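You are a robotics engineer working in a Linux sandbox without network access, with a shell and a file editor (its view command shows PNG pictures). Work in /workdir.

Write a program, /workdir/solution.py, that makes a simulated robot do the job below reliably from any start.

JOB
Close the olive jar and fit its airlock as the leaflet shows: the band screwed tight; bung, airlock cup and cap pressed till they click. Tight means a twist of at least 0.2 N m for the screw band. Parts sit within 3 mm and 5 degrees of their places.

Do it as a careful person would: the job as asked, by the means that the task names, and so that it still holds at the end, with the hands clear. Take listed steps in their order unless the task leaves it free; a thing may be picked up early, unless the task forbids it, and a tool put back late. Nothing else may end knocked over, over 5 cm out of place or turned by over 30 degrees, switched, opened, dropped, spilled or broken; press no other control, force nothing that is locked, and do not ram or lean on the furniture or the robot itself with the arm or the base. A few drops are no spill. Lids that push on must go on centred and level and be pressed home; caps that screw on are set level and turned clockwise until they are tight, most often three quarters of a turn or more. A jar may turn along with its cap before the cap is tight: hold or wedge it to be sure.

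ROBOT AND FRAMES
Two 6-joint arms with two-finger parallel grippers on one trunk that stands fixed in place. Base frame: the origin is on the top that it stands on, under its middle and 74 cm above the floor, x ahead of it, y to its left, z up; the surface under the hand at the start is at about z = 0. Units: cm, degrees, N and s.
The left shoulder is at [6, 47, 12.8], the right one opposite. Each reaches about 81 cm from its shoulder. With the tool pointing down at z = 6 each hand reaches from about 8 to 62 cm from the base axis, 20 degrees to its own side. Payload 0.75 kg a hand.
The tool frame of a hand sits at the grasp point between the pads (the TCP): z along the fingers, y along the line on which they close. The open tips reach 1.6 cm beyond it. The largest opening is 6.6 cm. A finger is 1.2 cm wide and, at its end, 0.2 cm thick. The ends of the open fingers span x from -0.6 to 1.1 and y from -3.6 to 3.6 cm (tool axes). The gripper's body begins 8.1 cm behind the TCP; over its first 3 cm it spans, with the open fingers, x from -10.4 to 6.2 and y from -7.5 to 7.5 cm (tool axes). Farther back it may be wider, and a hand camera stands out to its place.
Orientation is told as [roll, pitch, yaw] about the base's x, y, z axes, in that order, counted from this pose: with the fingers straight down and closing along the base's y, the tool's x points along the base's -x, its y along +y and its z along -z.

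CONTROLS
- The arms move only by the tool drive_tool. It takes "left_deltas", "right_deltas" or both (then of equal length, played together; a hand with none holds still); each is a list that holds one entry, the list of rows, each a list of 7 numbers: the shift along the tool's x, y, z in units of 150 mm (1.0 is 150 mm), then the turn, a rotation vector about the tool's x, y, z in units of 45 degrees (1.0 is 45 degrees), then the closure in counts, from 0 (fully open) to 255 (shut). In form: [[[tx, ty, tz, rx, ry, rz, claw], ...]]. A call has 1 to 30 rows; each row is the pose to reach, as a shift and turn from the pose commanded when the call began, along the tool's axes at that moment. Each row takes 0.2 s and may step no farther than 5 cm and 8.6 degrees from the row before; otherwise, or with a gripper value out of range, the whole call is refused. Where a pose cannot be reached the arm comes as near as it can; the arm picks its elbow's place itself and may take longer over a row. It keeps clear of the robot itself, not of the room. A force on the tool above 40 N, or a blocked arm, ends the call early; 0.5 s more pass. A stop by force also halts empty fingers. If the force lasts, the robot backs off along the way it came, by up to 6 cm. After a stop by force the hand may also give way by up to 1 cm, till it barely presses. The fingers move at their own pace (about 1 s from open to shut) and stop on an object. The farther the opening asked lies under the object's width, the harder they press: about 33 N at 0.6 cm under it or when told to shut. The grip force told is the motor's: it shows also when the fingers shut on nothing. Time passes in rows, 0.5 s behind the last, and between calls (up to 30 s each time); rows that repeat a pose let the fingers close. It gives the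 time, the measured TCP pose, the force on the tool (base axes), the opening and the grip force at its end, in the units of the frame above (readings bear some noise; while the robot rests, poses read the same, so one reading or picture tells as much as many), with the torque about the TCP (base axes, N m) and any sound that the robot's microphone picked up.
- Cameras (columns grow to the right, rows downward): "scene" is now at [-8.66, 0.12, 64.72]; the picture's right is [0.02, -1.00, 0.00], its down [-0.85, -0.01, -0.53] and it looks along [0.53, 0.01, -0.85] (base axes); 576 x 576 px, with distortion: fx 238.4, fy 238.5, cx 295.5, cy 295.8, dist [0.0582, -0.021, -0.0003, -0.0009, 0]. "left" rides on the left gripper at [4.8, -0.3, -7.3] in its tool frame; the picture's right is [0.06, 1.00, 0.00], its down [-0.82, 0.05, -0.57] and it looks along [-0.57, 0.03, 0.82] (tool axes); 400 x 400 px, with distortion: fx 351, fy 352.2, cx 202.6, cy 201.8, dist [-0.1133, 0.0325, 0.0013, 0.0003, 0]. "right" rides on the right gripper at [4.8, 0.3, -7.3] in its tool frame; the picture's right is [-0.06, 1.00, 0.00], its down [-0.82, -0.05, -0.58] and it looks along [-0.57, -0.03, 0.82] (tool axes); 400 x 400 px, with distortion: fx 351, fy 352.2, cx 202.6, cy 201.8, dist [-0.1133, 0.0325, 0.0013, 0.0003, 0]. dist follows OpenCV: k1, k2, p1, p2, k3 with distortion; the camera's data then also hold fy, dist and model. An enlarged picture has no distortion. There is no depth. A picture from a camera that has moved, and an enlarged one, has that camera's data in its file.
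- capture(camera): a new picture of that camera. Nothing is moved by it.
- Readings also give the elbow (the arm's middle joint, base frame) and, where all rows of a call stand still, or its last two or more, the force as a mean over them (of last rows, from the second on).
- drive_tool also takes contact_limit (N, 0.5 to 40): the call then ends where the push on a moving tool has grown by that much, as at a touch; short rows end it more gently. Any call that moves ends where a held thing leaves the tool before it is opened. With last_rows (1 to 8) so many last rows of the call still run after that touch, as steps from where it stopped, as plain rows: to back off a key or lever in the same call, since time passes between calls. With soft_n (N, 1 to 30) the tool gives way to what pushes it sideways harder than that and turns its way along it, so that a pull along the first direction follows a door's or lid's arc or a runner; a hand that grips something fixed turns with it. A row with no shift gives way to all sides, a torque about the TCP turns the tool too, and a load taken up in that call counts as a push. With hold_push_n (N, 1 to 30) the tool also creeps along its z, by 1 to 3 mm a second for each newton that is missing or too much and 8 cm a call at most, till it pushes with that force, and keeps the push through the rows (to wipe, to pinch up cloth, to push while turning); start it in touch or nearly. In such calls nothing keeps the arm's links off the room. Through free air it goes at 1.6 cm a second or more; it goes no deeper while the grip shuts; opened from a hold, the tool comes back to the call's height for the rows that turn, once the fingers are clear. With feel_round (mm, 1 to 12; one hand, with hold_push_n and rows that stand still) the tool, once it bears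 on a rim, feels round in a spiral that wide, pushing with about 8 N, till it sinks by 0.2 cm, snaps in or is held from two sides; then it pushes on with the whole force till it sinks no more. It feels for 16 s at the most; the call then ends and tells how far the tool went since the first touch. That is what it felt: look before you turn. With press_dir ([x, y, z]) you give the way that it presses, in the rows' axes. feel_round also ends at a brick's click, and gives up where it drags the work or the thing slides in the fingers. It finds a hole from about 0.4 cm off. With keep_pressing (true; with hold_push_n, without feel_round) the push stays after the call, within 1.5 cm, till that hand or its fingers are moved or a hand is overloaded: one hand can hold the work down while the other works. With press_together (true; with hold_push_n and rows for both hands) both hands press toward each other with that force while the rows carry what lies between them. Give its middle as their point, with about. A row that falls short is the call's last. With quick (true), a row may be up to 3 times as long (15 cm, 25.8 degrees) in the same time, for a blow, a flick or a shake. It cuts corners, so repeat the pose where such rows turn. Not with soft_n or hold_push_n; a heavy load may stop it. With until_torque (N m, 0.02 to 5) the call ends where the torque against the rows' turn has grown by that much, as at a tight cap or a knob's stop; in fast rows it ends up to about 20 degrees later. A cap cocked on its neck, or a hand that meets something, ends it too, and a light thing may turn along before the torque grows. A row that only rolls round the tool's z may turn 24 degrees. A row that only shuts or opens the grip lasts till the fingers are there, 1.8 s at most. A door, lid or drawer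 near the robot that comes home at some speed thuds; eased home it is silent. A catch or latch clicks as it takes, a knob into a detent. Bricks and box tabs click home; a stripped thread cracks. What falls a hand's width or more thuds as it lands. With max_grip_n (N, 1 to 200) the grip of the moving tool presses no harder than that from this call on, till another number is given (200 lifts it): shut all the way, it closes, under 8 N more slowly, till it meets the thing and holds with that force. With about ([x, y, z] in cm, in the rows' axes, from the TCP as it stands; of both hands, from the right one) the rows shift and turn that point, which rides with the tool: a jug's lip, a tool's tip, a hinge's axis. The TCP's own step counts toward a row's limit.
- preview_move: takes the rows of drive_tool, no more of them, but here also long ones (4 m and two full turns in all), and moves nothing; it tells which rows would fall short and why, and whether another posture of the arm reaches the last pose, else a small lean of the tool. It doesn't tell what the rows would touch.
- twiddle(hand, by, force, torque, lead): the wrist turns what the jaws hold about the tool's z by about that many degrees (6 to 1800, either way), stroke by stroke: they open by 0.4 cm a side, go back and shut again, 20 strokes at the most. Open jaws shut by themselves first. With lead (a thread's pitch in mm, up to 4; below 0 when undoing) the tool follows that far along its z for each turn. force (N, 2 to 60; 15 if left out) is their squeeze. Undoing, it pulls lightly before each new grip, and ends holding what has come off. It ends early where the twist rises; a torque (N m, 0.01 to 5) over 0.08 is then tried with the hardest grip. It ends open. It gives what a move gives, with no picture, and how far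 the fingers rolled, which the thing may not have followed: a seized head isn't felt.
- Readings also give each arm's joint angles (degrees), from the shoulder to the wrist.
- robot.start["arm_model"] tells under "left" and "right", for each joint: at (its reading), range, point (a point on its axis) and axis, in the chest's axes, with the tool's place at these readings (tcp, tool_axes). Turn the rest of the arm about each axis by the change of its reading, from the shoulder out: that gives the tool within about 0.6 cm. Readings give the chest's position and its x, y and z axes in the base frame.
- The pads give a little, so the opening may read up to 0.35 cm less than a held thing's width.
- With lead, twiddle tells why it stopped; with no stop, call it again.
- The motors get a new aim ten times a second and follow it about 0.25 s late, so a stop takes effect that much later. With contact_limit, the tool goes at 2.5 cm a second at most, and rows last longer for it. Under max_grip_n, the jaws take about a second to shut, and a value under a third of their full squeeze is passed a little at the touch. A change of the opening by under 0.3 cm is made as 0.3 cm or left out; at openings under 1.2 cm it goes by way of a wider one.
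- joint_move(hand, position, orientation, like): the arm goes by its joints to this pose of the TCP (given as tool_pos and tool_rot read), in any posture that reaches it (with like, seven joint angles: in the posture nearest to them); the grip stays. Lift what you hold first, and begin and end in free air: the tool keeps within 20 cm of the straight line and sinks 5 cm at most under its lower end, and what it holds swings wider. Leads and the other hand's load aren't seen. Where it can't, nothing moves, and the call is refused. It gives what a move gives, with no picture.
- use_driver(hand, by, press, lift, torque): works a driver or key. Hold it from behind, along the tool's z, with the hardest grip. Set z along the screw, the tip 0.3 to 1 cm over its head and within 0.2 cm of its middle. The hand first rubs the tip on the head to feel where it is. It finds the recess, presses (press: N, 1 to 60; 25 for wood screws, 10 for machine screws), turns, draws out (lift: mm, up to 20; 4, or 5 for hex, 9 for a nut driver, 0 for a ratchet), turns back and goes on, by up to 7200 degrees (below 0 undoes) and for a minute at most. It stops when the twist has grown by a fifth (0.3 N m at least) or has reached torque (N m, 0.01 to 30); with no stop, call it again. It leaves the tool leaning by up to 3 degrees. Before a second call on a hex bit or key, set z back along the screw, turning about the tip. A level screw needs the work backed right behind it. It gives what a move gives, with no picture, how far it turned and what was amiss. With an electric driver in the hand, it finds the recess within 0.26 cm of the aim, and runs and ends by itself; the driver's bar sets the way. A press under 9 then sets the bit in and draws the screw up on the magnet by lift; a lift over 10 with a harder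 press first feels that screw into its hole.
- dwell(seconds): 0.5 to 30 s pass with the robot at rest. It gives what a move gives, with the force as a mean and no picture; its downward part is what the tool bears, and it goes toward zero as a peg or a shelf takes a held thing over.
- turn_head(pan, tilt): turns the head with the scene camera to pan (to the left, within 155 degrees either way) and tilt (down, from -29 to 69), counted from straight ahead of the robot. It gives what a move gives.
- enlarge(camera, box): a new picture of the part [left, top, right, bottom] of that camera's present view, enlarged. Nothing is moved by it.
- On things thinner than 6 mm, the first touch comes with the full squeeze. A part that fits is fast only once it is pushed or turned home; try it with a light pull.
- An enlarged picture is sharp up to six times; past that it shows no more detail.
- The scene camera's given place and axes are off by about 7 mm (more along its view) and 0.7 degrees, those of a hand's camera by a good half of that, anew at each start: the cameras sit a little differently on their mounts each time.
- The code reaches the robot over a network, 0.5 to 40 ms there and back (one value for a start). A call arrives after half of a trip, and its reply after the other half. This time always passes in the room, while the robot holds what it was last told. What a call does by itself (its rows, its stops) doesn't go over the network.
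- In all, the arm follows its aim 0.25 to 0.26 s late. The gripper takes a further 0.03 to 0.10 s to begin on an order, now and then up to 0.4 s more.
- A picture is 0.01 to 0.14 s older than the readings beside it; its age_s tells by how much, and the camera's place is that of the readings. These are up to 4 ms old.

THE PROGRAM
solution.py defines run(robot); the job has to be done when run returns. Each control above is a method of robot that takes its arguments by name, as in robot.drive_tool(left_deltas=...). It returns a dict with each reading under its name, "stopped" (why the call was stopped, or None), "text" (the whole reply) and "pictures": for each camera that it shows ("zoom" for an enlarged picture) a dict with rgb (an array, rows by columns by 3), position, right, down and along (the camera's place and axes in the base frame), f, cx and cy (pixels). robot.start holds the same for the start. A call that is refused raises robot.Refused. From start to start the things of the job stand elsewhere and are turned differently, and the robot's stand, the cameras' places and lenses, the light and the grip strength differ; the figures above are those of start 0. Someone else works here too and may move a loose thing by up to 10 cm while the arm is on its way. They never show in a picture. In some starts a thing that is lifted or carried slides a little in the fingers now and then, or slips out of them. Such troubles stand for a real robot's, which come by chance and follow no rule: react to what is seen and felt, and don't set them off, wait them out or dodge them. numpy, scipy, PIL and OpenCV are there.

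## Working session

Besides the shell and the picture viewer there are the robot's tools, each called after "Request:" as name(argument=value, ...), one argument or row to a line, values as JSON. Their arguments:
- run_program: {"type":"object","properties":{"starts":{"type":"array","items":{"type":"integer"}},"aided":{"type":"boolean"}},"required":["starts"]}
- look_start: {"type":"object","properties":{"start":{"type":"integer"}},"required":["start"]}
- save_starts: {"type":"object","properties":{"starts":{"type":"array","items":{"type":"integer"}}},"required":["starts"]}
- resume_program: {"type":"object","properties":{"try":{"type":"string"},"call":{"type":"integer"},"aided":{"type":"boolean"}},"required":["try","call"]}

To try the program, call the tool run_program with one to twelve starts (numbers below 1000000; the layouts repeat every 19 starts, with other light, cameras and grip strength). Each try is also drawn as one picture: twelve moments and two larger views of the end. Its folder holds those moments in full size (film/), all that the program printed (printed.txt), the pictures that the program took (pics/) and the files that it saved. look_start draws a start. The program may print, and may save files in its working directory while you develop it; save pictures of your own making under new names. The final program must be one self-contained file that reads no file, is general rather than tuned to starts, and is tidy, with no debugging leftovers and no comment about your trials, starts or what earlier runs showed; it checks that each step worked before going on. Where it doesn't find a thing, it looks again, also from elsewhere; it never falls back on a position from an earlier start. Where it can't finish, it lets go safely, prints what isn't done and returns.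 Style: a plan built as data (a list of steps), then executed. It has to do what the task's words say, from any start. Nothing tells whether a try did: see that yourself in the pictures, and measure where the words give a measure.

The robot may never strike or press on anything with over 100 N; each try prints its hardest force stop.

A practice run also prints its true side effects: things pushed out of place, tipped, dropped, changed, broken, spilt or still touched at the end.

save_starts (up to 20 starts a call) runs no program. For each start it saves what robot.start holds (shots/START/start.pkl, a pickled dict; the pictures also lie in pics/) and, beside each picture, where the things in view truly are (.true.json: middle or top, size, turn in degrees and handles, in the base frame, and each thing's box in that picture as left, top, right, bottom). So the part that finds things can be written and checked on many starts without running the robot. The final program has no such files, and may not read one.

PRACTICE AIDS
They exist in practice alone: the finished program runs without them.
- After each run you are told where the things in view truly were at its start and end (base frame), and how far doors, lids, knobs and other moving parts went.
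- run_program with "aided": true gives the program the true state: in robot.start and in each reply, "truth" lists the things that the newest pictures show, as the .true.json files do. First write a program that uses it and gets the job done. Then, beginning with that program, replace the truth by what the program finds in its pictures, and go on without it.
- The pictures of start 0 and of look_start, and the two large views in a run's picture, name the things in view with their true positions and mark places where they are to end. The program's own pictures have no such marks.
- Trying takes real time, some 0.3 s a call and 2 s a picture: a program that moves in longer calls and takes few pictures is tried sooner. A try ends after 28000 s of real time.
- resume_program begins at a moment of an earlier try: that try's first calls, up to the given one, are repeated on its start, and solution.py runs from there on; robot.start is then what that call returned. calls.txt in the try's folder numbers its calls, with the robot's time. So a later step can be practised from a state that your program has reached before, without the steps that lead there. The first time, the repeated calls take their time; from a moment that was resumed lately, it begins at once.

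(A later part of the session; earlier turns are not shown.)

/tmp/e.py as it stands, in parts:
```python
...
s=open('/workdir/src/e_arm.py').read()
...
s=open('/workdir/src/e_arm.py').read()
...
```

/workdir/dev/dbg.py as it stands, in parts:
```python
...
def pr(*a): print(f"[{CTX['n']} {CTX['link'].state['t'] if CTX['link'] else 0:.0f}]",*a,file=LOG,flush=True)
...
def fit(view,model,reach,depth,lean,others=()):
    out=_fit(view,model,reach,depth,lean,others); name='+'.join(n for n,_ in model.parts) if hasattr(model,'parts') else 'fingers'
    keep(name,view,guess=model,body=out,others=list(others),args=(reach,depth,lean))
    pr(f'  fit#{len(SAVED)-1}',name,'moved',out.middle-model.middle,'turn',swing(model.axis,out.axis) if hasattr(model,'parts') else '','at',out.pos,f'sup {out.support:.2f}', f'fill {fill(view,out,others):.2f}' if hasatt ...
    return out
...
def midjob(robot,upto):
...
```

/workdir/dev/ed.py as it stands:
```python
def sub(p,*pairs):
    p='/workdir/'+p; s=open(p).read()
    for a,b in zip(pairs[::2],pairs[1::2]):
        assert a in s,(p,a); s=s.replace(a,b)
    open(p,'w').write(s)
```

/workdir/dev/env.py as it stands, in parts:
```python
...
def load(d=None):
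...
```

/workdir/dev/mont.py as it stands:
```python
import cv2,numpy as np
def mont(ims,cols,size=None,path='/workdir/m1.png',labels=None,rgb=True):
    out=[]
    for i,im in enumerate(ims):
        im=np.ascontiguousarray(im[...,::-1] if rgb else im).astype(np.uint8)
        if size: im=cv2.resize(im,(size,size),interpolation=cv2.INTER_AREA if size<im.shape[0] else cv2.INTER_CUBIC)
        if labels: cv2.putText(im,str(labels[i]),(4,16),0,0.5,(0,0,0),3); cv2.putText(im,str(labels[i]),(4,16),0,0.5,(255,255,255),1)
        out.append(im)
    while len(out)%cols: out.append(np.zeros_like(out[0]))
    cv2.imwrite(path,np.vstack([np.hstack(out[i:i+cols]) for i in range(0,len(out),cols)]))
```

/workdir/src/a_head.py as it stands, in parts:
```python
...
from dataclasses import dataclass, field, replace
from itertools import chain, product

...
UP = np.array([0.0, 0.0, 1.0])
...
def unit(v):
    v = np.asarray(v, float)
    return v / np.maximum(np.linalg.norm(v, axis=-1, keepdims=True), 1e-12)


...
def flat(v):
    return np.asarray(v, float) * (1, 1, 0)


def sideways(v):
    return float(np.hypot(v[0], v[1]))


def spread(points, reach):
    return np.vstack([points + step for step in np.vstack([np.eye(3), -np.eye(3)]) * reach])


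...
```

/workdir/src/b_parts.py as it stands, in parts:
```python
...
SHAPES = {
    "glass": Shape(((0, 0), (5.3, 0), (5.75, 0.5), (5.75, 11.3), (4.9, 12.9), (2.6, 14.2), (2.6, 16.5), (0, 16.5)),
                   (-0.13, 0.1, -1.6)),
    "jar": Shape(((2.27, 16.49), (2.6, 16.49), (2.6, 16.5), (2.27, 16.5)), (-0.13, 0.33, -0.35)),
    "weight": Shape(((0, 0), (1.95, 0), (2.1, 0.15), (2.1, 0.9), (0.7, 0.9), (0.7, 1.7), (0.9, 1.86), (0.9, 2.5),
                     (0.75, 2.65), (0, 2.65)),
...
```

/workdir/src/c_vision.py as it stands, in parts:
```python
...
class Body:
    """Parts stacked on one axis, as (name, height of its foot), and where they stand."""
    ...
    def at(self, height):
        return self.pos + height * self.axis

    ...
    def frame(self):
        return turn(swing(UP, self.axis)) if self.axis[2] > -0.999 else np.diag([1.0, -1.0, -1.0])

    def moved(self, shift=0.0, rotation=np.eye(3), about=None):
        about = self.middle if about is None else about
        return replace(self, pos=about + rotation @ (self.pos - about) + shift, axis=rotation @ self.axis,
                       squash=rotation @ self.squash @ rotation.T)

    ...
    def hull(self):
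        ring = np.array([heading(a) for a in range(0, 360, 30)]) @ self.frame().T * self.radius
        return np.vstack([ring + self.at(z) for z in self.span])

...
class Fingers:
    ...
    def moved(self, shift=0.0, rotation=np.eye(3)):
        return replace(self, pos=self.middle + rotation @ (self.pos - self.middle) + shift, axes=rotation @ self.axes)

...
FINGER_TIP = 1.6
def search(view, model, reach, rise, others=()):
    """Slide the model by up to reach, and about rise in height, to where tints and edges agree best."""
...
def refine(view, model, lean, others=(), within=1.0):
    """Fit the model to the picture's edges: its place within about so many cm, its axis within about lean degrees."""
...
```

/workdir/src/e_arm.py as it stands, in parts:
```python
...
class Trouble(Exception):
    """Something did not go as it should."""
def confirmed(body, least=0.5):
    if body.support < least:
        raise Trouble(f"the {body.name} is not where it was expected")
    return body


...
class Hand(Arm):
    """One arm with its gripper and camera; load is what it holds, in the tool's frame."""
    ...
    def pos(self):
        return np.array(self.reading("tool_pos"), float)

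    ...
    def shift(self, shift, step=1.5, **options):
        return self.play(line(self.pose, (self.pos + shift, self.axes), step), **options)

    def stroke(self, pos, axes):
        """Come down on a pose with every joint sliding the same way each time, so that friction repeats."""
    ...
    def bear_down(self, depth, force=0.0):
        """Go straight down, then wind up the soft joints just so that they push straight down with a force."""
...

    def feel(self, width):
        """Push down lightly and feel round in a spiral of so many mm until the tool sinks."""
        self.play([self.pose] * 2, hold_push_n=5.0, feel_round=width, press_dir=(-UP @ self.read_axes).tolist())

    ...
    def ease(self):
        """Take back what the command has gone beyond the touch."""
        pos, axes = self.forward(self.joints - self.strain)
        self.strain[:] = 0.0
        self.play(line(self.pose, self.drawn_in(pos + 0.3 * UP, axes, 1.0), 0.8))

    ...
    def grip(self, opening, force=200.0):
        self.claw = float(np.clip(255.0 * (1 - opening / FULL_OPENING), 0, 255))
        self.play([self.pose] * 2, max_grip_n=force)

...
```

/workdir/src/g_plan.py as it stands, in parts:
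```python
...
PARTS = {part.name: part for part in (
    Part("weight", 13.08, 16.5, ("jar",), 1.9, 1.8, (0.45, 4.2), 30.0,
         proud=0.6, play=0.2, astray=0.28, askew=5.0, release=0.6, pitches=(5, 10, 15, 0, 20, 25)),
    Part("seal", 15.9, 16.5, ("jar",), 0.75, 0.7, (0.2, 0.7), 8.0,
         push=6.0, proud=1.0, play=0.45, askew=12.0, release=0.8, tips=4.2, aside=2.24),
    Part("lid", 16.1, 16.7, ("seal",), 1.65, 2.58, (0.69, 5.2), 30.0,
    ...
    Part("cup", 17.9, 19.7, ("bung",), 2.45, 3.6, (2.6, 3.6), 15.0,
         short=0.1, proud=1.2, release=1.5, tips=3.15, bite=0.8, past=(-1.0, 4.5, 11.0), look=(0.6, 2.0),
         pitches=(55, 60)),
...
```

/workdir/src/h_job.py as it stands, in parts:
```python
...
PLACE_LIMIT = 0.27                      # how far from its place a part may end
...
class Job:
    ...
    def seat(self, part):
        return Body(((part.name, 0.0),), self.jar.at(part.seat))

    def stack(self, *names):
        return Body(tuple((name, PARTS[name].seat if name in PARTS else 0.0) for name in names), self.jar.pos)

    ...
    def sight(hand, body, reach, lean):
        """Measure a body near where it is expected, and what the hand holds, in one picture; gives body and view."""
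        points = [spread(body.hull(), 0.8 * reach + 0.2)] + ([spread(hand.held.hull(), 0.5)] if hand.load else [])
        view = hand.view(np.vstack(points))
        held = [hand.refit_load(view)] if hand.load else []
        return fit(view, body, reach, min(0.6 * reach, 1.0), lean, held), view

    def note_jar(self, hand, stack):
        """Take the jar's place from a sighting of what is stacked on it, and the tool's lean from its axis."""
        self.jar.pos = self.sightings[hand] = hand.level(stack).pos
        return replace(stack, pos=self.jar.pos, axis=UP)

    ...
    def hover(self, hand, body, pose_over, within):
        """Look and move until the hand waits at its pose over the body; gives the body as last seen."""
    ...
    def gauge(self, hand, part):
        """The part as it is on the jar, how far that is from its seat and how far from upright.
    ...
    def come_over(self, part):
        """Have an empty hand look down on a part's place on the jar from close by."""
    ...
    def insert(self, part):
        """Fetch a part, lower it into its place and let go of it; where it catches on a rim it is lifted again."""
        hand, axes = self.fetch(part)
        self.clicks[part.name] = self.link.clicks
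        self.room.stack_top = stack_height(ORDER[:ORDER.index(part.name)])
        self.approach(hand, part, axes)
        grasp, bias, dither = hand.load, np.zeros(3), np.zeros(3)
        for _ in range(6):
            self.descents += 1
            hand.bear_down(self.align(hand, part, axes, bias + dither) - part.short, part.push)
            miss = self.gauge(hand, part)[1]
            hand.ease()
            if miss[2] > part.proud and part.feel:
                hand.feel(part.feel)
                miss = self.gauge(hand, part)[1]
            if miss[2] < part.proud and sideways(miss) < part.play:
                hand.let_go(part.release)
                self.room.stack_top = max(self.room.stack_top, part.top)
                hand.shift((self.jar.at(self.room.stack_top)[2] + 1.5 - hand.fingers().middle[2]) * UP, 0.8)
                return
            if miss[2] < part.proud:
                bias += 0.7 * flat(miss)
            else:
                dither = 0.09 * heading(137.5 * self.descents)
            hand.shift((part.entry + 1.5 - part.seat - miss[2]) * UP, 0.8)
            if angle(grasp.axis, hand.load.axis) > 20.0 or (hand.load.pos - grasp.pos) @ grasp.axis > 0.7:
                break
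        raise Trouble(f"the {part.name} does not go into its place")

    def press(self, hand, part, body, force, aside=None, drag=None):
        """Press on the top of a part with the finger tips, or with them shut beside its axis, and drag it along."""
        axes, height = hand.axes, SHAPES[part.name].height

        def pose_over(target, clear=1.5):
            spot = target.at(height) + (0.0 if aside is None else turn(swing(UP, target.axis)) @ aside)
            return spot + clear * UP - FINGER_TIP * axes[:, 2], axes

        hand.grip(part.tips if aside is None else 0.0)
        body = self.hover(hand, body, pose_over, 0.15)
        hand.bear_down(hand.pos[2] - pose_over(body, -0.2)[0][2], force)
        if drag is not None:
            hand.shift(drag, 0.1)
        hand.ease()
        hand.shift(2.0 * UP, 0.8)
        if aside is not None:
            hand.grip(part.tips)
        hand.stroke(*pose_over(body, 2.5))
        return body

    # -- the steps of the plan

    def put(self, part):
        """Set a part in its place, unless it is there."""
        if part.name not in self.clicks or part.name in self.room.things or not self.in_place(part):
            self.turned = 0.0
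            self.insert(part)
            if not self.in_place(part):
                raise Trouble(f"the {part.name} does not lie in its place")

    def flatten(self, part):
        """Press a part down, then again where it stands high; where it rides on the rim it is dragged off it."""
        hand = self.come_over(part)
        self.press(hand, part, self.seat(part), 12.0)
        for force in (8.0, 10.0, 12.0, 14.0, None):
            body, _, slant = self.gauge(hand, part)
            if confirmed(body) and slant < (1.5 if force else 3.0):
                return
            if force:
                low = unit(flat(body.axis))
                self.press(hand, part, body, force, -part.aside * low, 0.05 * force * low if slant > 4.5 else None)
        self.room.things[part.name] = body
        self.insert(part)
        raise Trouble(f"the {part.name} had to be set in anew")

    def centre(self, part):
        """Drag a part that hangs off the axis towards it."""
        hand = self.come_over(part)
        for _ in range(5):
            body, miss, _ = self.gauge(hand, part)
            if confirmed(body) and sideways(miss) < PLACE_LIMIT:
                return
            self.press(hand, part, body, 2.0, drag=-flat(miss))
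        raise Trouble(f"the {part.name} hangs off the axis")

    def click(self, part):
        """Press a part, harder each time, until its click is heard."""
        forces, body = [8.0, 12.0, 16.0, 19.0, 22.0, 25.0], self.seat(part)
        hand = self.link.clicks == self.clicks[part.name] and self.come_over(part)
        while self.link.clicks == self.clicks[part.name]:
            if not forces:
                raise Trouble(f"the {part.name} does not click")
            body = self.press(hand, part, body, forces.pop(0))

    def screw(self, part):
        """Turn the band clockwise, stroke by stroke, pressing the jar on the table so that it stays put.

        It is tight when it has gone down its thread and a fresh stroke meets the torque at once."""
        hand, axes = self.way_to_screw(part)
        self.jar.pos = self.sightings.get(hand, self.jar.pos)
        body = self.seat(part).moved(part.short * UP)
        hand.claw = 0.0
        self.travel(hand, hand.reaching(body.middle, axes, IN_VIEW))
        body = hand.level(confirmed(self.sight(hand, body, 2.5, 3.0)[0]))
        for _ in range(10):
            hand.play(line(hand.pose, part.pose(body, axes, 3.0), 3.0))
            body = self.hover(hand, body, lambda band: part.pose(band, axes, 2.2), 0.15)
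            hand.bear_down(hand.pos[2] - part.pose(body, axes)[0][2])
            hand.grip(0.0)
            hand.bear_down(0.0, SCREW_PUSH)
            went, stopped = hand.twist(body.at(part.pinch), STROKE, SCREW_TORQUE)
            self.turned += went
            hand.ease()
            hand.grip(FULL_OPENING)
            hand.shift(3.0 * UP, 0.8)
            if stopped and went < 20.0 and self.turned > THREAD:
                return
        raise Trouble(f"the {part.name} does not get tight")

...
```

```bash
cd /workdir/runs; awk -F'[][ ]' '$2>=420&&$2<=435' 035_start18/log.txt | cut -c1-190; echo; awk -F'[][ ]' '$2>=408&&$2<=425' 035_start13/log.txt | cut -c1-190; echo;  awk -F'[][ ]' '$2>=269&&$2<=313' 035_start8/log.txt | cut -c1-190
```

```text
[422 857]    TRUE cap [ 0.4 -0.9 27.2] tilt 2
[422 857]   fit#231 cap moved [-0.01  0.01  0.01] turn [-0.06 -0.01 -0.  ] at [24.54  8.1  26.87] sup 0.97 fill 0.97 
[422 857]   fit#232 bung+cup moved [-0.17  0.7  -0.15] turn [-0.78 -2.16  0.  ] at [25.2   8.6   0.24] sup 0.81 fill 0.38 rel [ 0.34 -0.86  0.02]
[428 867]    TRUE bung [ 0.   0.  18.4] tilt 0; cap [ 0.   0.  25.8] tilt 1
[428 867]   fit#233 cap moved [-0.04 -0.01 -0.02] turn [ 0.11  0.04 -0.  ] at [24.09  8.97 25.47] sup 0.97 fill 0.97 
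[428 867]   fit#234 bung+cup moved [-0.08 -0.11 -0.  ] turn [-0.02  0.04  0.  ] at [24.04  8.86  0.22] sup 0.93 fill 0.89 rel [0.03 0.1  0.  ]
[433 876]    TRUE seal [ 0.1  0.1 16.3] tilt 0; cap [ 0.  -0.2 25.9] tilt 1
[433 876]   fit#235 cap moved [ 0.03 -0.01  0.01] turn [-0.14 -0.03 -0.  ] at [24.09  8.79 25.61] sup 0.99 fill 0.97 
[433 876]   fit#236 bung+cup moved [ 0.03 -0.01 -0.  ] turn [-0.01  0.03  0.  ] at [24.08  8.86  0.22] sup 0.92 fill 0.90 rel [-0.   -0.07  0.  ]
[434 878] bear 1.41 3.0 went [ 0.   -0.12 -1.43] F [0.8, -1.5, 7.7]
[435 878]    TRUE weight [ 0.1 -0.1 14.4] tilt 0; cup [ 0.   0.  21.4] tilt 0; cap [ 0.  -0.3 25.1] tilt 19
[435 878]   fit#237 cap moved [-0.13  0.06  0.02] turn [-2.5   3.51 -0.01] at [23.92  8.7  24.2 ] sup 0.31 fill 0.64 rel [ 1.53  1.18 -0.06]
[435 878]   fit#238 cap moved [-0.14 -0.02  0.3 ] turn [9.49 0.02 0.04] at [23.95  8.75 24.49] sup 0.37 fill 0.70 rel [ 0.04 -3.91 -0.33]
[435 878]   fit#239 cap moved [ 0.36 -0.28  0.25] turn [ 2.52 -4.07 -1.09] at [24.44  8.53 24.43] sup 0.57 fill 0.78 rel [ 0.09 -5.68 -0.76]
[435 878]   fit#240 cap moved [ 0.03 -0.28 -0.04] turn [20.12 -4.07  2.91] at [24.22  8.5  24.17] sup 0.37 fill 0.78 rel [-4.22 -3.22 -0.63]
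[435 878]   fit#241 cap moved [-0.   -0.01  0.61] turn [-6.2  -9.22 -2.8 ] at [24.09  8.83 24.77] sup 0.96 fill 0.80 rel [ 0.42 -7.37 -1.14]
[435 878]   fit#242 bung+cup moved [-0.02  0.05  0.04] turn [-0.46  0.34  0.  ] at [23.95  8.74  0.26] sup 0.98 fill 0.92 rel [-0.01 -0.1   0.  ]
[435 878] GAUGE cap held [-0.01 -0.1   0.53] slant 18.0 sup 0.96 w 4.19

[408 845]   fit#281 cap moved [-0.08 -0.04 -0.03] turn [-1.52 -0.33 -0.01] at [ 13.83 -15.47   2.72] sup 0.98 fill 0.98 
[408 845] approach left cap
[410 850]    TRUE cap [-5.5  1.6 34.2] tilt 3
[410 850]   fit#282 cap moved [ 0.03 -0.05 -0.03] turn [-0.04 -0.01  0.  ] at [36.23  6.27 34.14] sup 0.99 fill 0.93 
[410 850]   fit#283 bung+cup moved [ 0.21 -0.17  0.09] turn [-2.04 -2.76  0.  ] at [42.66  3.92  0.65] sup 0.85 fill 0.84 rel [-4.82  1.16  0.06]
[410 850] align left cap
[413 855]    TRUE cap [-0.7  0.5 26.7] tilt 3
[413 855]   fit#284 cap moved [-0.03  0.01 -0.02] turn [ 0.05 -0.03  0.  ] at [40.92  5.11 26.65] sup 0.97 fill 0.95 
[413 855]   fit#285 bung+cup moved [ 0.27 -0.23 -0.68] turn [ 1.37  1.91 -0.  ] at [40.52  5.45 -0.4 ] sup 0.87 fill 0.95 rel [-0.5   0.3   0.02]
[418 864]    TRUE float [-0.1  0.1 22.1] tilt 0; cap [-0.3  0.2 25.2] tilt 11
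[418 864]   fit#286 cap moved [0.02 0.02 0.22] turn [-6.83 -5.76 -0.01] at [41.5   4.71 25.2 ] sup 0.96 fill 0.98 
[418 864]   fit#287 bung+cup moved [ 0.06 -0.04 -0.03] turn [0.   0.01 0.  ] at [41.54  4.73 -0.4 ] sup 0.74 fill 0.95 rel [-0.04 -0.01  0.  ]
[419 867] bear 1.62 3.0 went [ 0.02 -0.02 -1.82] F [2.5, -2.4, 7.7]
[420 867]    TRUE seal [-0.1  0.1 16.3] tilt 0; cap [-0.2  0.1 24.7] tilt 0
[420 867]   fit#288 cap moved [-0.31 -0.16 -0.27] turn [ 0.7   1.01 -0.04] at [41.18  4.57 23.1 ] sup 0.14 fill 0.42 rel [-1.46  2.35 -0.17]
[420 867]   fit#289 cap moved [ 0.98 -0.29  0.59] turn [-7.43 -3.05 -0.39] at [42.51  4.35 23.97] sup 0.21 fill 0.81 rel [-4.52  6.04 -0.94]
[420 867]   fit#290 cap moved [ 0.05 -0.09  1.34] turn [-2.73 -1.72  0.02] at [41.5   4.69 24.66] sup 0.99 fill 0.81 rel [ 0.56 -0.48 -0.01]
[420 867]   fit#291 bung+cup moved [ 0.01 -0.05  0.85] turn [ 0.25  0.38 -0.  ] at [41.41  4.77  0.45] sup 0.78 fill 0.96 rel [-0.07  0.02  0.  ]
[420 867] GAUGE cap held [-0.06  0.02  0.23] slant 1.2 sup 0.99 w 4.03
[423 872] in_place cap
[423 872] come_over cap
[425 874]   fit#292 cap moved [-0.05 -0.01  1.09] turn [ 1.23  1.53 -0.  ] at [41.47  4.74 24.67] sup 0.94 fill 0.98 rel [ 0.74 -0.54 -0.01]
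[425 874]   fit#293 bung+cup moved [-0.05  0.04 -0.11] turn [-0.08  0.23  0.  ] at [41.4   4.74 -0.5 ] sup 0.91 fill 0.95 rel [-0.03 -0.04  0.  ]
[425 874] GAUGE cap free [-0.02 -0.04  1.19] slant 1.8 sup 0.94 w 4.76
[425 874] TROUBLE the cap does not lie in its place
[425 874] start_afresh 12

[269 527] put cup
[269 527] take right cup
[272 537]    TRUE seal [ 0.   0.1 16.3] tilt 0; bung [ 0.   0.1 18.4] tilt 0
[272 537]   fit#140 cup moved [ 0.01  0.46 -0.56] turn [ 3.75 -1.31  6.34] at [46.22 -2.64  1.48] sup 0.76 fill 0.88 
[272 537]   fit#141 cup moved [ 0.  0. -0.] turn [ 0.18 -0.04  0.03] at [46.22 -2.63  1.49] sup 0.76 fill 0.88 
[272 537]   fit#142 cup moved [ 0.    0.01 -0.  ] turn [-6.38  1.45  0.06] at [46.21 -2.63  1.5 ] sup 0.76 fill 0.88 
[272 537]   fit#143 cup moved [-0.01 -0.06 -0.14] turn [-1.1   0.23 -0.41] at [46.23 -2.7   0.84] sup 0.65 fill 0.90 
[272 537]   fit#144 cup moved [-0.4  -1.82 -0.9 ] turn [-0.5   0.08 -0.54] at [ 44.22 -11.28   0.61] sup 0.70 fill 0.97 
[272 537]   fit#145 cup moved [-0.43 -1.78 -0.32] turn [ 5.42 -1.14  0.51] at [ 44.25 -11.24   1.25] sup 0.77 fill 0.95 
[272 537]   fit#146 cup moved [-0.44 -1.82 -0.57] turn [-1.29  0.28  0.31] at [ 44.22 -11.3    0.56] sup 0.81 fill 0.96 
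[272 537] way_to_relay cup
[272 537] take right cup
[274 546]   fit#147 cup moved [ 0.28 -0.17 -0.73] turn [ 2.21 -0.49 -0.61] at [ 44.47 -11.45   0.94] sup 0.97 fill 0.96 
[274 546]   fit#148 cup moved [0.03 0.03 0.31] turn [ 0.63 -0.14 -0.24] at [ 44.49 -11.41   1.21] sup 0.93 fill 0.94 
[274 546]   fit#149 cup moved [0.03 0.03 0.31] turn [ 7.26 -1.73 -0.25] at [ 44.48 -11.42   1.22] sup 0.93 fill 0.94 
[274 546]   fit#150 cup moved [0.03 0.04 0.31] turn [-5.97  1.44 -0.23] at [ 44.49 -11.41   1.2 ] sup 0.94 fill 0.94 
[274 546]   fit#151 cup moved [0.45 1.81 0.41] turn [ 5.76 -1.36 -0.24] at [46.54 -2.82  1.71] sup 0.87 fill 0.95 
[274 546]   fit#152 cup moved [0.46 1.82 0.42] turn [-0.44  0.12 -0.23] at [46.54 -2.82  1.76] sup 0.88 fill 0.95 
[274 546]   fit#153 cup moved [0.41 1.62 0.35] turn [ 4.88 -1.28 -0.79] at [46.53 -3.02  1.17] sup 0.55 fill 0.94 
[276 552]    TRUE weight [-0.1  0.  14.4] tilt 0
[276 552]   fit#154 cup moved [-0.23  0.02  0.02] turn [-0.36  0.09  0.91] at [ 44.19 -11.92   1.31] sup 0.95 fill 0.94 
[278 554]   fit#155 cup moved [0.03 0.02 0.01] turn [ 0.02 -0.    0.01] at [ 44.23 -11.87   1.3 ] sup 0.96 fill 0.93 
[282 560]   fit#156 cup moved [-0.09  0.03  0.06] turn [ 0.26 -0.03  0.81] at [ 43.84 -12.07   4.13] sup 0.93 fill 0.95 
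[282 560] set_down right cup
[287 579] STOP stopped in row 7 (right hand): the force on the tool changed by as much as was asked; the commanded pose now lies on the row's line, as far along as the tool got
[289 582] take left cup
[293 596]   fit#157 cup moved [ 0.95 -0.37 -0.35] turn [ 0.09 -0.16 -7.99] at [17.76  8.33  1.44] sup 0.93 fill 0.96 
[293 596]   fit#158 cup moved [-0.  0. -0.] turn [ 0.   -0.01 -0.01] at [17.76  8.33  1.44] sup 0.93 fill 0.96 
[293 596]   fit#159 cup moved [-0.  0. -0.] turn [ 2.66 -6.47 -0.01] at [17.76  8.33  1.44] sup 0.93 fill 0.96 
[293 596]   fit#160 cup moved [-0.02 -0.01 -0.07] turn [-2.2   5.35  0.02] at [17.74  8.31  1.29] sup 0.87 fill 0.97 
[293 596]   fit#161 cup moved [ 1.64  0.61 -0.64] turn [-1.65  4.01  0.13] at [25.87 11.6   0.53] sup 0.55 fill 0.91 
[293 596]   fit#162 cup moved [ 1.64  0.62 -0.26] turn [-1.71  4.08  0.29] at [25.88 11.63  1.34] sup 0.71 fill 0.90 
[293 596]   fit#163 cup moved [ 1.68  0.62 -0.33] turn [ 2.7  -6.57 -0.02] at [25.93 11.62  1.12] sup 0.72 fill 0.90 
[295 602]   fit#164 cup moved [-0.08  0.08 -0.06] turn [-0.01  0.03 -0.04] at [17.65  8.39  1.4 ] sup 0.96 fill 0.97 
[297 605]   fit#165 cup moved [ 0.01 -0.   -0.02] turn [-0.01  0.03 -0.  ] at [17.66  8.39  1.39] sup 0.98 fill 0.97 
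[301 610]   fit#166 cup moved [-0.02  0.2   0.04] turn [-0.24  0.54 -1.31] at [17.29  9.03  4.89] sup 0.93 fill 0.98 
[301 610] approach left cup
[303 616]    TRUE cup [-6.8  7.2 26.7] tilt 1
[303 616]   fit#167 cup moved [ 0.    0.06 -0.06] turn [-0.17  1.17  0.01] at [20.07 -1.75 23.8 ] sup 0.87 fill 1.00 
[303 616]   fit#168 bung moved [-0.66 -0.53  0.17] turn [ 0.67 -1.33  0.  ] at [27.39 -8.83  0.6 ] sup 0.72 fill 0.71 rel [-6.78  7.35  0.01]
[303 616] align left cup
[306 622]    TRUE cup [-0.9  1.7 23.6] tilt 0
[306 622]   fit#169 cup moved [-0.01 -0.    0.01] turn [0.22 0.13 0.  ] at [26.08 -7.19 20.75] sup 0.87 fill 0.99 
[306 622]   fit#170 bung moved [0.21 0.25 0.06] turn [ 0.04 -0.23  0.  ] at [27.07 -8.87  0.58] sup 0.67 fill 0.71 rel [-0.9   1.69  0.  ]
[309 628]    TRUE cup [ 0.   0.  23.5] tilt 1
[309 628]   fit#171 cup moved [-0.01 -0.    0.02] turn [ 0.03  0.1  -0.  ] at [26.97 -8.94 20.68] sup 0.87 fill 0.99 
[309 628]   fit#172 bung moved [ 0.04  0.03 -0.03] turn [0.01 0.01 0.  ] at [27.01 -8.85  0.55] sup 0.97 fill 0.93 rel [-0.05 -0.08  0.  ]
[311 630]    TRUE cup [ 0.1  0.1 23.6] tilt 1
[311 630]   fit#173 cup moved [ 0.02  0.02 -0.02] turn [-0.15  0.01  0.  ] at [27.08 -8.85 20.77] sup 0.85 fill 0.99 
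[311 630]   fit#174 bung moved [0.01 0.02 0.05] turn [-0.    0.01  0.  ] at [27.02 -8.84  0.6 ] sup 0.99 fill 0.93 rel [ 0.05 -0.01  0.  ]
[312 633] bear 2.17 0.0 went [-0.09 -0.02 -1.74] F [1.5, -3.2, 5.6]
[313 633]    TRUE lid [ 0.   0.1 17.2] tilt 0; cup [ 0.1 -0.1 21.9] tilt 5
[313 633]   fit#175 cup moved [ 0.03 -0.24  0.02] turn [2.15 0.64 0.02] at [27.02 -8.99 19.06] sup 0.62 fill 0.99 rel [ 0.01 -0.34 -0.01]
[313 633]   fit#176 cup moved [ 0.01 -0.18  0.02] turn [5.28 1.69 0.04] at [26.93 -8.74 19.08] sup 0.63 fill 0.99 rel [ 0.44 -1.6  -0.06]
[313 633]   fit#177 cup moved [-0.1   0.21 -0.02] turn [-1.69 -0.37  0.05] at [26.77 -8.33 19.14] sup 0.78 fill 1.00 rel [ 1.48 -3.65 -0.31]
[313 633]   fit#178 cup moved [ 0.   -0.06 -0.02] turn [ 2.38  2.32 -0.3 ] at [27.06 -9.26 18.94] sup 0.47 fill 0.95 rel [-1.    3.71 -0.32]
[313 633]   fit#179 cup moved [-0.34  0.83  0.18] turn [-1.28 -1.06 -0.25] at [26.4  -7.29 19.58] sup 0.48 fill 0.94 rel [ 3.15 -8.73 -1.59]
[313 633]   fit#180 cup moved [0.28 0.85 0.07] turn [-0.96 -1.72  0.62] at [27.78 -9.   19.19] sup 0.27 fill 0.91 rel [-4.5   8.16 -2.23]
[313 633]   fit#181 cup moved [-0.11  0.28  0.09] turn [-1.23  0.59  0.81] at [26.37 -7.48 19.86] sup 0.25 fill 0.93 rel [  5.37 -12.33  -4.14]
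[313 633]   fit#182 cup moved [-0.08 -0.52  0.47] turn [ 0.88 -1.72  1.66] at [ 27.63 -10.72  19.75] sup 0.30 fill 0.94 rel [-6.04 13.12 -4.63]
[313 633]   fit#183 bung moved [-0.03  0.02  0.05] turn [-0.05  0.    0.  ] at [27.   -8.84  0.65] sup 0.68 fill 0.68 rel [-0.23  0.49  0.  ]
[313 633] GAUGE cup held [-0.26  0.51  0.64] slant 10.5 sup 0.78 w 3.47
```

```bash
cd /workdir/dev; cat env.py ed.py; cat > t24.py <<'E'
from env import *
import re
for st in (1,2,3,4,5,7,8,9,11,13,15,18):
    d=f'/workdir/runs/035_start{st}'; S=load(d); L=open(d+'/log.txt').read().split('\n')
    T={}; k=0
    for i,l in enumerate(L):
        if 'TRUE' in l:
            for m in re.finditer(r'(\w+) \[([^\]]+)\] tilt (\d+)',l): T[m[1]]=np.array(m[2].split(),float),m[3]
        if 'GAUGE float free' in l and k<3:
            k+=1
            n=int(re.search(r'fit#(\d+)',L[i-1])[1]); s=S[n]; v=s['view']; stack=s['body']
            body=Body((('float',0.),),stack.at(20.35),stack.axis)
            b=fit(v,body,0.6,0.05,0.05,[stack]); m1=b.pos-body.pos
            b2=refine(v,b.moved(-(b.pos-body.pos)[2]*unit(b.middle-v.eye)/unit(b.middle-v.eye)[2]),0.05,[stack],(0.3,0.3,0.01))
            g=s['others'][0]
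            print(st,'true',T['float'][0]-T['cup'][0],T['float'][1],'| new',m1,f'{b.support:.2f}',b2.pos-body.pos,f'{b2.support:.2f}','| top',g.at(3.4)-stack.at(23.75),'|',l.split('free')[1][:38])
E
OMP_NUM_THREADS=1 python3 t24.py
```

```text
import glob,pickle,json,sys,time
for f in sorted(glob.glob('/workdir/src/[a-y]_*.py')): exec(compile(open(f).read(),f,'exec'),globals())
from mont import mont
np.set_printoptions(precision=2, suppress=True, linewidth=160)
def rpy2R(r): return Rotation.from_euler('xyz',r,degrees=True).as_matrix()@np.diag([-1.,1,-1])
def draw(view,models,im=None,k=1,others=()):
    im=view.rgb.copy() if im is None else im
    if k!=1: im=cv2.resize(im,None,fx=k,fy=k,interpolation=cv2.INTER_CUBIC)
    for m in models:
        e=m.edges(view,[o for o in others if o is not m])
        for p,s in zip(view.project(e.points),np.abs(e.side).max(0) if len(e.points) else []):
            cv2.circle(im,tuple(np.int32(((p+.5)*k-.5)*16)),12,(0,255,255) if s else (255,0,255),-1,cv2.LINE_AA,4)
    return im
def crop(view,body,im,k=1,m=1.25):
    px=view.project(body.hull()); c=((px.min(0)+px.max(0))/2+.5)*k; s=int((px.max(0)-px.min(0)).max()*m*k)
    return cv2.getRectSubPix(im,(s,s),tuple(float(x) for x in c))
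KEY={'olive jar':'jar','stoneware weight':'weight','rubber seal':'seal','lid with a hole':'lid','airlock float':'float','screw band':'band','rubber bung':'bung','airlock cup':'cup','airlock cap':'cap','airlock holder':'holder','leaflet':'leaflet'}
def truth(s): return {KEY[t['name']]:t for t in json.load(open(f'/workdir/shots/{s%19}/pics/000_scene.true.json'))['things']}
def last(n=-1): return sorted(glob.glob('/workdir/runs/*'))[n]
def load(d=None):
    out=pickle.load(open((d or last())+'/saved.pkl','rb'))
    for s in out:
        v=View.__new__(View); v.__dict__.update(s['view']); s['view']=v
        for k,b in s.items():
            if isinstance(b,dict) and 'parts' in b: s[k]=Body(**b)
            elif k=='others': s[k]=[Body(**o) for o in b]
            elif isinstance(b,dict) and 'opening' in b: s[k]=Fingers(**b)
    return out
def wrap(d): return (np.asarray(d)+180.)%360.-180.
def sub(p,*pairs):
    p='/workdir/'+p; s=open(p).read()
    for a,b in zip(pairs[::2],pairs[1::2]):
        assert a in s,(p,a); s=s.replace(a,b)
    open(p,'w').write(s)
1 true [-0.1 -0.1  0.7] 0 | new [-0.07 -0.03  0.02] 0.89 [-0.06 -0.04  0.  ] 0.92 | top [-0.07 -0.02  0.04] |  [-0.1  -0.02  0.04] slant 0.5 sup 0.9
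1 true [-0.1 -0.1  0.7] 0 | new [-0.07 -0.03  0.02] 0.91 [-0.06 -0.04  0.  ] 0.89 | top [-0.07 -0.02  0.04] |  [-0.11 -0.01  0.04] slant 0.7 sup 0.9
2 true [0.  0.1 0.7] 0 | new [0.04 0.04 0.06] 0.89 [0.06 0.08 0.  ] 0.91 | top [0.04 0.03 0.06] |  [0.02 0.05 0.06] slant 0.5 sup 0.91 w
2 true [0.  0.1 0.7] 0 | new [0.04 0.04 0.05] 0.89 [0.06 0.08 0.  ] 0.93 | top [0.04 0.03 0.06] |  [0.01 0.05 0.06] slant 0.5 sup 0.91 w
3 true [-0.2  0.2  0.7] 0 | new [-0.24  0.16  0.02] 0.96 [-0.23  0.14  0.  ] 0.96 | top [-0.21  0.13  0.01] |  [-0.31  0.19  0.02] slant 1.9 sup 0.8
3 true [-0.2  0.2  0.7] 0 | new [-0.24  0.16  0.02] 0.92 [-0.23  0.14  0.  ] 0.97 | top [-0.21  0.12  0.  ] |  [-0.31  0.19  0.01] slant 2.0 sup 0.8
3 true [-0.2  0.2  0.7] 0 | new [-0.25  0.18  0.04] 0.97 [-0.23  0.15  0.  ] 0.98 | top [-0.22  0.15  0.02] |  [-0.33  0.17  0.02] slant 1.8 sup 0.9
4 true [0.1 0.  0.7] 0 | new [-0.02 -0.02  0.05] 0.95 [-0.01 -0.05  0.  ] 0.95 | top [-0.03 -0.02  0.06] |  [-0.06 -0.01  0.06] slant 0.5 sup 0.9
4 true [0.1 0.  0.7] 0 | new [-0.03 -0.02  0.05] 0.97 [-0.01 -0.05  0.  ] 0.96 | top [-0.03 -0.01  0.06] |  [-0.06 -0.01  0.06] slant 0.5 sup 0.9
5 true [0.  0.1 0.7] 0 | new [-0.    0.03  0.01] 0.90 [-0.    0.03  0.  ] 0.91 | top [-0.    0.03 -0.04] |  [-0.01  0.09  0.  ] slant 0.8 sup 0.8
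5 true [0.  0.1 0.7] 0 | new [-0.    0.03  0.01] 0.86 [-0.    0.03  0.  ] 0.89 | top [-0.    0.02 -0.04] |  [-0.01  0.09  0.  ] slant 0.8 sup 0.8
7 true [ 0.2 -0.3  0.7] 4 | new [ 0.15 -0.29  0.04] 0.99 [ 0.17 -0.32  0.  ] 0.99 | top [ 0.14 -0.28  0.03] |  [ 0.19 -0.32  0.03] slant 1.1 sup 0.9
7 true [ 0.2 -0.3  0.7] 4 | new [ 0.14 -0.27  0.05] 0.98 [ 0.17 -0.31  0.  ] 0.97 | top [ 0.13 -0.26  0.05] |  [ 0.17 -0.29  0.05] slant 0.8 sup 0.9
7 true [ 0.2 -0.3  0.7] 4 | new [ 0.19 -0.33 -0.  ] 0.99 [ 0.18 -0.33 -0.  ] 0.99 | top [ 0.19 -0.34 -0.01] |  [ 0.19 -0.3   0.  ] slant 0.6 sup 0.9
8 true [0.1 0.2 0.7] 0 | new [0.08 0.17 0.04] 0.96 [0.09 0.19 0.  ] 0.95 | top [ 0.08  0.18 -0.03] |  [ 0.1   0.16 -0.02] slant 0.3 sup 0.9
8 true [0.1 0.2 0.7] 0 | new [0.09 0.18 0.04] 0.95 [0.09 0.19 0.  ] 0.95 | top [0.09 0.18 0.03] |  [0.1  0.13 0.04] slant 0.4 sup 0.95 w
9 true [-0.1 -0.1  0.7] 0 | new [-0.1  -0.08  0.05] 0.90 [-0.09 -0.1   0.  ] 0.97 | top [-0.13 -0.04  0.01] |  [-0.   -0.22  0.02] slant 3.7 sup 0.9
9 true [-0.1 -0.1  0.7] 0 | new [-0.1  -0.08  0.05] 0.93 [-0.09 -0.11  0.  ] 0.99 | top [-0.1  -0.08  0.06] |  [-0.16 -0.06  0.06] slant 0.9 sup 0.9
11 true [0.1 0.1 0.7] 0 | new [0.08 0.09 0.03] 0.88 [0.09 0.11 0.  ] 0.92 | top [ 0.08  0.1  -0.03] |  [0.09 0.09 0.  ] slant 0.4 sup 0.89 w
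11 true [0.1 0.1 0.7] 0 | new [0.08 0.1  0.03] 0.90 [0.09 0.11 0.  ] 0.94 | top [ 0.08  0.09 -0.05] |  [0.12 0.13 0.  ] slant 1.5 sup 0.93 w
13 true [ 0.  -0.1  0.7] 0 | new [-0.01 -0.05 -0.01] 0.92 [-0.01 -0.04 -0.  ] 0.92 | top [-0.   -0.05 -0.  ] |  [-0.03 -0.02  0.  ] slant 0.7 sup 0.8
13 true [ 0.  -0.1  0.7] 0 | new [-0.04 -0.01  0.04] 0.91 [-0.02 -0.03  0.  ] 0.91 | top [-0.05 -0.    0.04] |  [-0.03 -0.02  0.04] slant 0.4 sup 0.8
15 true [-0.1  0.1  0.7] 0 | new [-0.12  0.07  0.06] 0.90 [-0.1   0.11  0.  ] 0.93 | top [ 0.14  0.33 -0.35] |  [-0.2   0.22  0.  ] slant 3.8 sup 0.8
15 true [-0.1  0.1  0.7] 0 | new [-0.12  0.07  0.06] 0.91 [-0.1   0.11  0.  ] 0.92 | top [ 0.14  0.33 -0.35] |  [-0.21  0.23  0.  ] slant 4.1 sup 0.8
15 true [-0.1  0.1  0.7] 0 | new [-0.13  0.07  0.06] 0.93 [-0.11  0.1   0.  ] 0.98 | top [ 0.14  0.34 -0.36] |  [-0.25  0.16  0.  ] slant 4.6 sup 0.8
18 true [0.1 0.  0.7] 0 | new [0.1  0.04 0.03] 0.91 [0.11 0.02 0.  ] 0.93 | top [0.1  0.04 0.02] |  [0.07 0.02 0.02] slant 0.7 sup 0.94 w
18 true [0.1 0.  0.7] 0 | new [0.1  0.04 0.03] 0.91 [0.11 0.02 0.  ] 0.93 | top [0.1  0.04 0.03] |  [0.07 0.03 0.03] slant 0.6 sup 0.95 w
```

```bash
cd /workdir/dev; cat > /tmp/p1.py <<'E'
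from ed import sub
s=open('/workdir/src/h_job.py').read()
a=s.index("    def press(self"); b=s.index("    # -- the steps of the plan")
s=s[:a]+'''    def press(self, hand, body, spot, opening, force, drag=None):
        """Press with the finger tips on a spot, told in the body's frame, then drag; gives the body as last seen."""
        axes = hand.axes

        def pose_over(target, clear=1.5):
            return target.pos + target.frame() @ spot + clear * UP - FINGER_TIP * axes[:, 2], axes

        hand.grip(opening)
        body = self.hover(hand, body, pose_over, 0.15)
        hand.bear_down(hand.pos[2] - pose_over(body, -0.2)[0][2], force)
        if drag:
            drag()
        hand.ease()
        hand.shift(2.0 * UP, 0.8)
        hand.stroke(*pose_over(body, 2.5))
        return body

'''+s[b:]
a=s.index("    def flatten(self"); b=s.index("    def screw(self")
s=s[:a]+'''    def flatten(self, part):
        """Press a part down, then again where it stands high; where it rides on the rim it is dragged off it."""
        hand, top = self.come_over(part), SHAPES[part.name].height * UP
        self.press(hand, self.seat(part), top, part.tips, 12.0)
        for force in (8.0, 10.0, 12.0, 14.0, None):
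            body, _, slant = self.gauge(hand, part)
            if confirmed(body) and slant < (1.5 if force else 3.0):
                return
            if force:
                low = unit(flat(body.axis))
                drag = partial(hand.shift, 0.05 * force * low, 0.1) if slant > 4.5 else None
                self.press(hand, body, top - part.aside * low, 0.0, force, drag)
                hand.grip(part.tips)
        self.room.things[part.name] = body
        self.insert(part)
        raise Trouble(f"the {part.name} had to be set in anew")

    def centre(self, part):
        """Drag a part that hangs off the axis towards it; little of it shows, so the hand aims by what it hangs in."""
        hand, stack = self.come_over(part), self.stack(*part.sits_on)
        for limit in np.linspace(0.7 * PLACE_LIMIT, PLACE_LIMIT, 8):
            stack, view = self.sight(hand, stack, 0.6, 1.5)
            stack = self.note_jar(hand, confirmed(stack))
            view = hand.view(spread(stack.hull(), 0.5))
            miss = flat(confirmed(fit(view, self.seat(part), 0.6, 0.05, 0.05, [stack])).pos - stack.pos)
            if sideways(miss) < limit:
                return
            low_corner = 0.5 * np.tanh(-20.0 * hand.axes[2, 0]) * flat(hand.axes[:, 0])
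            self.press(hand, stack, part.top * UP + miss / 2 - low_corner, 0.0, 1.0, partial(hand.nudge, -miss))
        raise Trouble(f"the {part.name} hangs off the axis")

    def click(self, part):
        """Press a part, harder each time, until its click is heard."""
        forces, body = [8.0, 12.0, 16.0, 19.0, 22.0, 25.0], self.seat(part)
        while self.link.clicks == self.clicks[part.name]:
            if not forces:
                raise Trouble(f"the {part.name} does not click")
            body = self.press(self.come_over(part), body, SHAPES[part.name].height * UP, part.tips, forces.pop(0))

'''+s[b:]
open('/workdir/src/h_job.py','w').write(s)
sub('src/a_head.py',"from itertools import","from functools import partial\nfrom itertools import")
sub('src/e_arm.py','''    def feel(self, width):''','''    def nudge(self, shift):
        """Shift the tool by a few mm, adding to the command until the joints' friction gives way."""
        goal = self.pos + shift
        for _ in range(8):
            if (goal - self.pos) @ unit(shift) > 0.04:
                self.shift(0.6 * flat(goal - self.pos), 0.1)

    def feel(self, width):''')
E
PYTHONPATH=. python3 /tmp/p1.py; grep -n "def click" -A10 ../src/h_job.py; sed -n '335,346p' ../runs/035_start3/calls.txt | cut -c1-150; cat x_bung.py
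```

```text
483:    def click(self, part):
484-        """Press a part, harder each time, until its click is heard."""
485-        forces, body = [8.0, 12.0, 16.0, 19.0, 22.0, 25.0], self.seat(part)
486-        while self.link.clicks == self.clicks[part.name]:
487-            if not forces:
488-                raise Trouble(f"the {part.name} does not click")
489-            body = self.press(self.come_over(part), body, SHAPES[part.name].height * UP, part.tips, forces.pop(0))
490-
491-    def screw(self, part):
492-        """Turn the band clockwise, stroke by stroke, pressing the jar on the table so that it stays put.
493-
335 646.5 s enlarge
336 649.8 s drive_tool
337 649.9 s enlarge
338 651.6 s drive_tool
339 653.4 s drive_tool
340 654.4 s drive_tool
341 656.5 s drive_tool
342 656.5 s enlarge
343 659.7 s drive_tool
344 659.8 s enlarge
345 662.2 s drive_tool
346 664.2 s drive_tool
@experiment
def run(robot):
    job=midjob(robot,'bung')
    part=PARTS['bung']=replace(PARTS['bung'],force=30.)
    hand,axes=job.fetch(part); job.approach(hand,part,axes)
    pr('SQUASH',np.linalg.eigvalsh(hand.load.squash))
    for k,a in enumerate((0,90,180,270,45,225)):
        h=job.align(hand,part,axes,0.17*heading(a))
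        pr('SQUASH',np.linalg.eigvalsh(hand.load.squash))
        hand.bear_down(h-1.35)
        r=job.link.call("drive_tool",**{hand.side+"_deltas":[[[0,0,0,0,0,0,hand.claw]]*2]},hold_push_n=5.,feel_round=3.,press_dir=(-UP@hand.axes).tolist()); show(hand,'FELT')
        job.gauge(hand,part)
        hand.shift(2.5*UP,.8)
```

```bash
cd /workdir/dev; cat > /tmp/p1.py <<'E'
from ed import sub
sub('src/h_job.py','''        forces, body = [8.0, 12.0, 16.0, 19.0, 22.0, 25.0], self.seat(part)
''','''        forces, top = [8.0, 12.0, 16.0, 19.0, 22.0, 25.0], SHAPES[part.name].height * UP
''','''            body = self.press(self.come_over(part), body, SHAPES[part.name].height * UP, part.tips, forces.pop(0))
''','''            self.press(self.come_over(part), self.seat(part), top, part.tips, forces.pop(0))
''','''            stack = self.note_jar(hand, confirmed(stack))
            view = hand.view(spread(stack.hull(), 0.5))
            miss = flat(confirmed(fit(view, self.seat(part), 0.6, 0.05, 0.05, [stack])).pos - stack.pos)
            if sideways(miss) < limit:
                return
''','''            seat = Body(((part.name, 0.0),), confirmed(stack).at(part.seat), stack.axis)
            miss = flat(confirmed(fit(view, seat, 0.6, 0.05, 0.05, [stack])).pos - seat.pos)
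            if sideways(miss) < limit:
                return
            stack = self.note_jar(hand, stack)
''',"then drag; gives the body as last seen.","and drag it if told how.",'''        hand.stroke(*pose_over(body, 2.5))
        return body
''','''        hand.stroke(*pose_over(body, 2.5))
''')
sub('src/g_plan.py',"short=0.1, proud=1.2, release=1.5,","short=0.1, proud=1.2, play=0.7, release=1.5,")
sub('src/h_job.py','''            miss = self.gauge(hand, part)[1]
            hand.ease()
            if miss[2] > part.proud and part.feel:
                hand.feel(part.feel)
                miss = self.gauge(hand, part)[1]
            if miss[2] < part.proud and sideways(miss) < part.play:
''','''            _, miss, slant = self.gauge(hand, part)
            hand.ease()
            if miss[2] > part.proud and part.feel:
                hand.feel(part.feel)
                _, miss, slant = self.gauge(hand, part)
            if miss[2] < part.proud and sideways(miss) < part.play and slant < part.askew + 5.0:
''')
E
PYTHONPATH=. python3 /tmp/p1.py
cat >> dbg.py <<'E'
_nudge=Hand.nudge
def nudge(self,s):
    p=self.pos; n=CTX['n']; _nudge(self,s); pr('NUDGE',s,'went',self.pos-p,'calls',CTX['n']-n)
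Hand.nudge=nudge
E
cat > x_float.py <<'E'
@experiment
def run(robot):
    job=midjob(robot,'cap'); part=PARTS['float']
    hand, stack = job.come_over(part), job.stack(*part.sits_on)
    last=None
    for goal in [(0,0),(0,0),(.28,0),(0,0),(0,.28),(0,0),(-.2,-.2),(0,0),(.2,-.2),(0,0),(0,0),(0,0)]:
        stack, view = job.sight(hand, stack, 0.6, 1.5)
        seat = Body(((part.name, 0.0),), confirmed(stack).at(part.seat), stack.axis)
        miss = flat(confirmed(fit(view, seat, 0.6, 0.05, 0.05, [stack])).pos - seat.pos)
        if last is not None: pr('RESULT wanted',want,'got',miss-last,'now',miss)
        stack = job.note_jar(hand, stack); last=miss; want=np.r_[goal,0]-miss
        if sideways(want)<.08: continue
        low_corner = 0.5 * np.tanh(-20.0 * hand.axes[2, 0]) * flat(hand.axes[:, 0])
        job.press(hand, stack, part.top * UP -want / 2 - low_corner, 0.0, 1.0, partial(hand.nudge, want))
E
./mk.sh x_float.py
```

```text
(no output)
```

Request:
resume_program(
  try="035_start3",
  call=342,
  aided=true,
)

```text
start 3: the program ran to its end; ended at 886 s after 184 calls; force stops 0; side effects: none; picture: runs/036_start3/film.png
truly, at the start (base frame, cm): olive jar middle [30.0, 2.2, 8.3], turned 95.0 degrees; stoneware weight middle [27.4, 18.5, 1.3], turned -40.0 degrees; rubber seal middle [18.6, 24.5, 0.4], turned 110.0 degrees; lid with a hole middle [10.9, 8.9, 1.1], turned 177.0 degrees; airlock float middle [17.8, 3.7, 1.7], turned -43.0 degrees; screw band middle [22.5, 35.8, 0.9], turned -10.0 degrees; rubber bung middle [23.0, -27.5, 1.3], turned 99.0 degrees; airlock cup middle [7.6, -15.1, 1.8], turned 94.0 degrees; airlock cap middle [23.4, -20.8, 0.6], turned -115.0 degrees; airlock holder middle [20.5, -11.0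, 1.1], turned -90.0 degrees; leaflet middle [47.2, 36.7, 13.3], turned -103.0 degrees
truly, at the end (base frame, cm): olive jar middle [29.9, 2.2, 8.3], turned 94.0 degrees; stoneware weight middle [29.7, 2.3, 14.4], turned -65.0 degrees; lid with a hole middle [29.8, 2.2, 17.2], turned -163.0 degrees; airlock float middle [29.8, 2.2, 22.1], turned -53.0 degrees; screw band middle [29.9, 2.2, 16.2], turned -109.0 degrees; rubber bung middle [29.8, 2.2, 18.4], turned 104.0 degrees; airlock cup middle [29.8, 2.2, 21.4], turned -142.0 degrees; airlock cap middle [23.4, -20.8, 0.6], turned -115.0 degrees; airlock holder middle [20.5, -11.0, 1.1], turned -90.0 degrees; leaflet middle [47.2, 36.7, 13.3], turned -103.0 degrees
```

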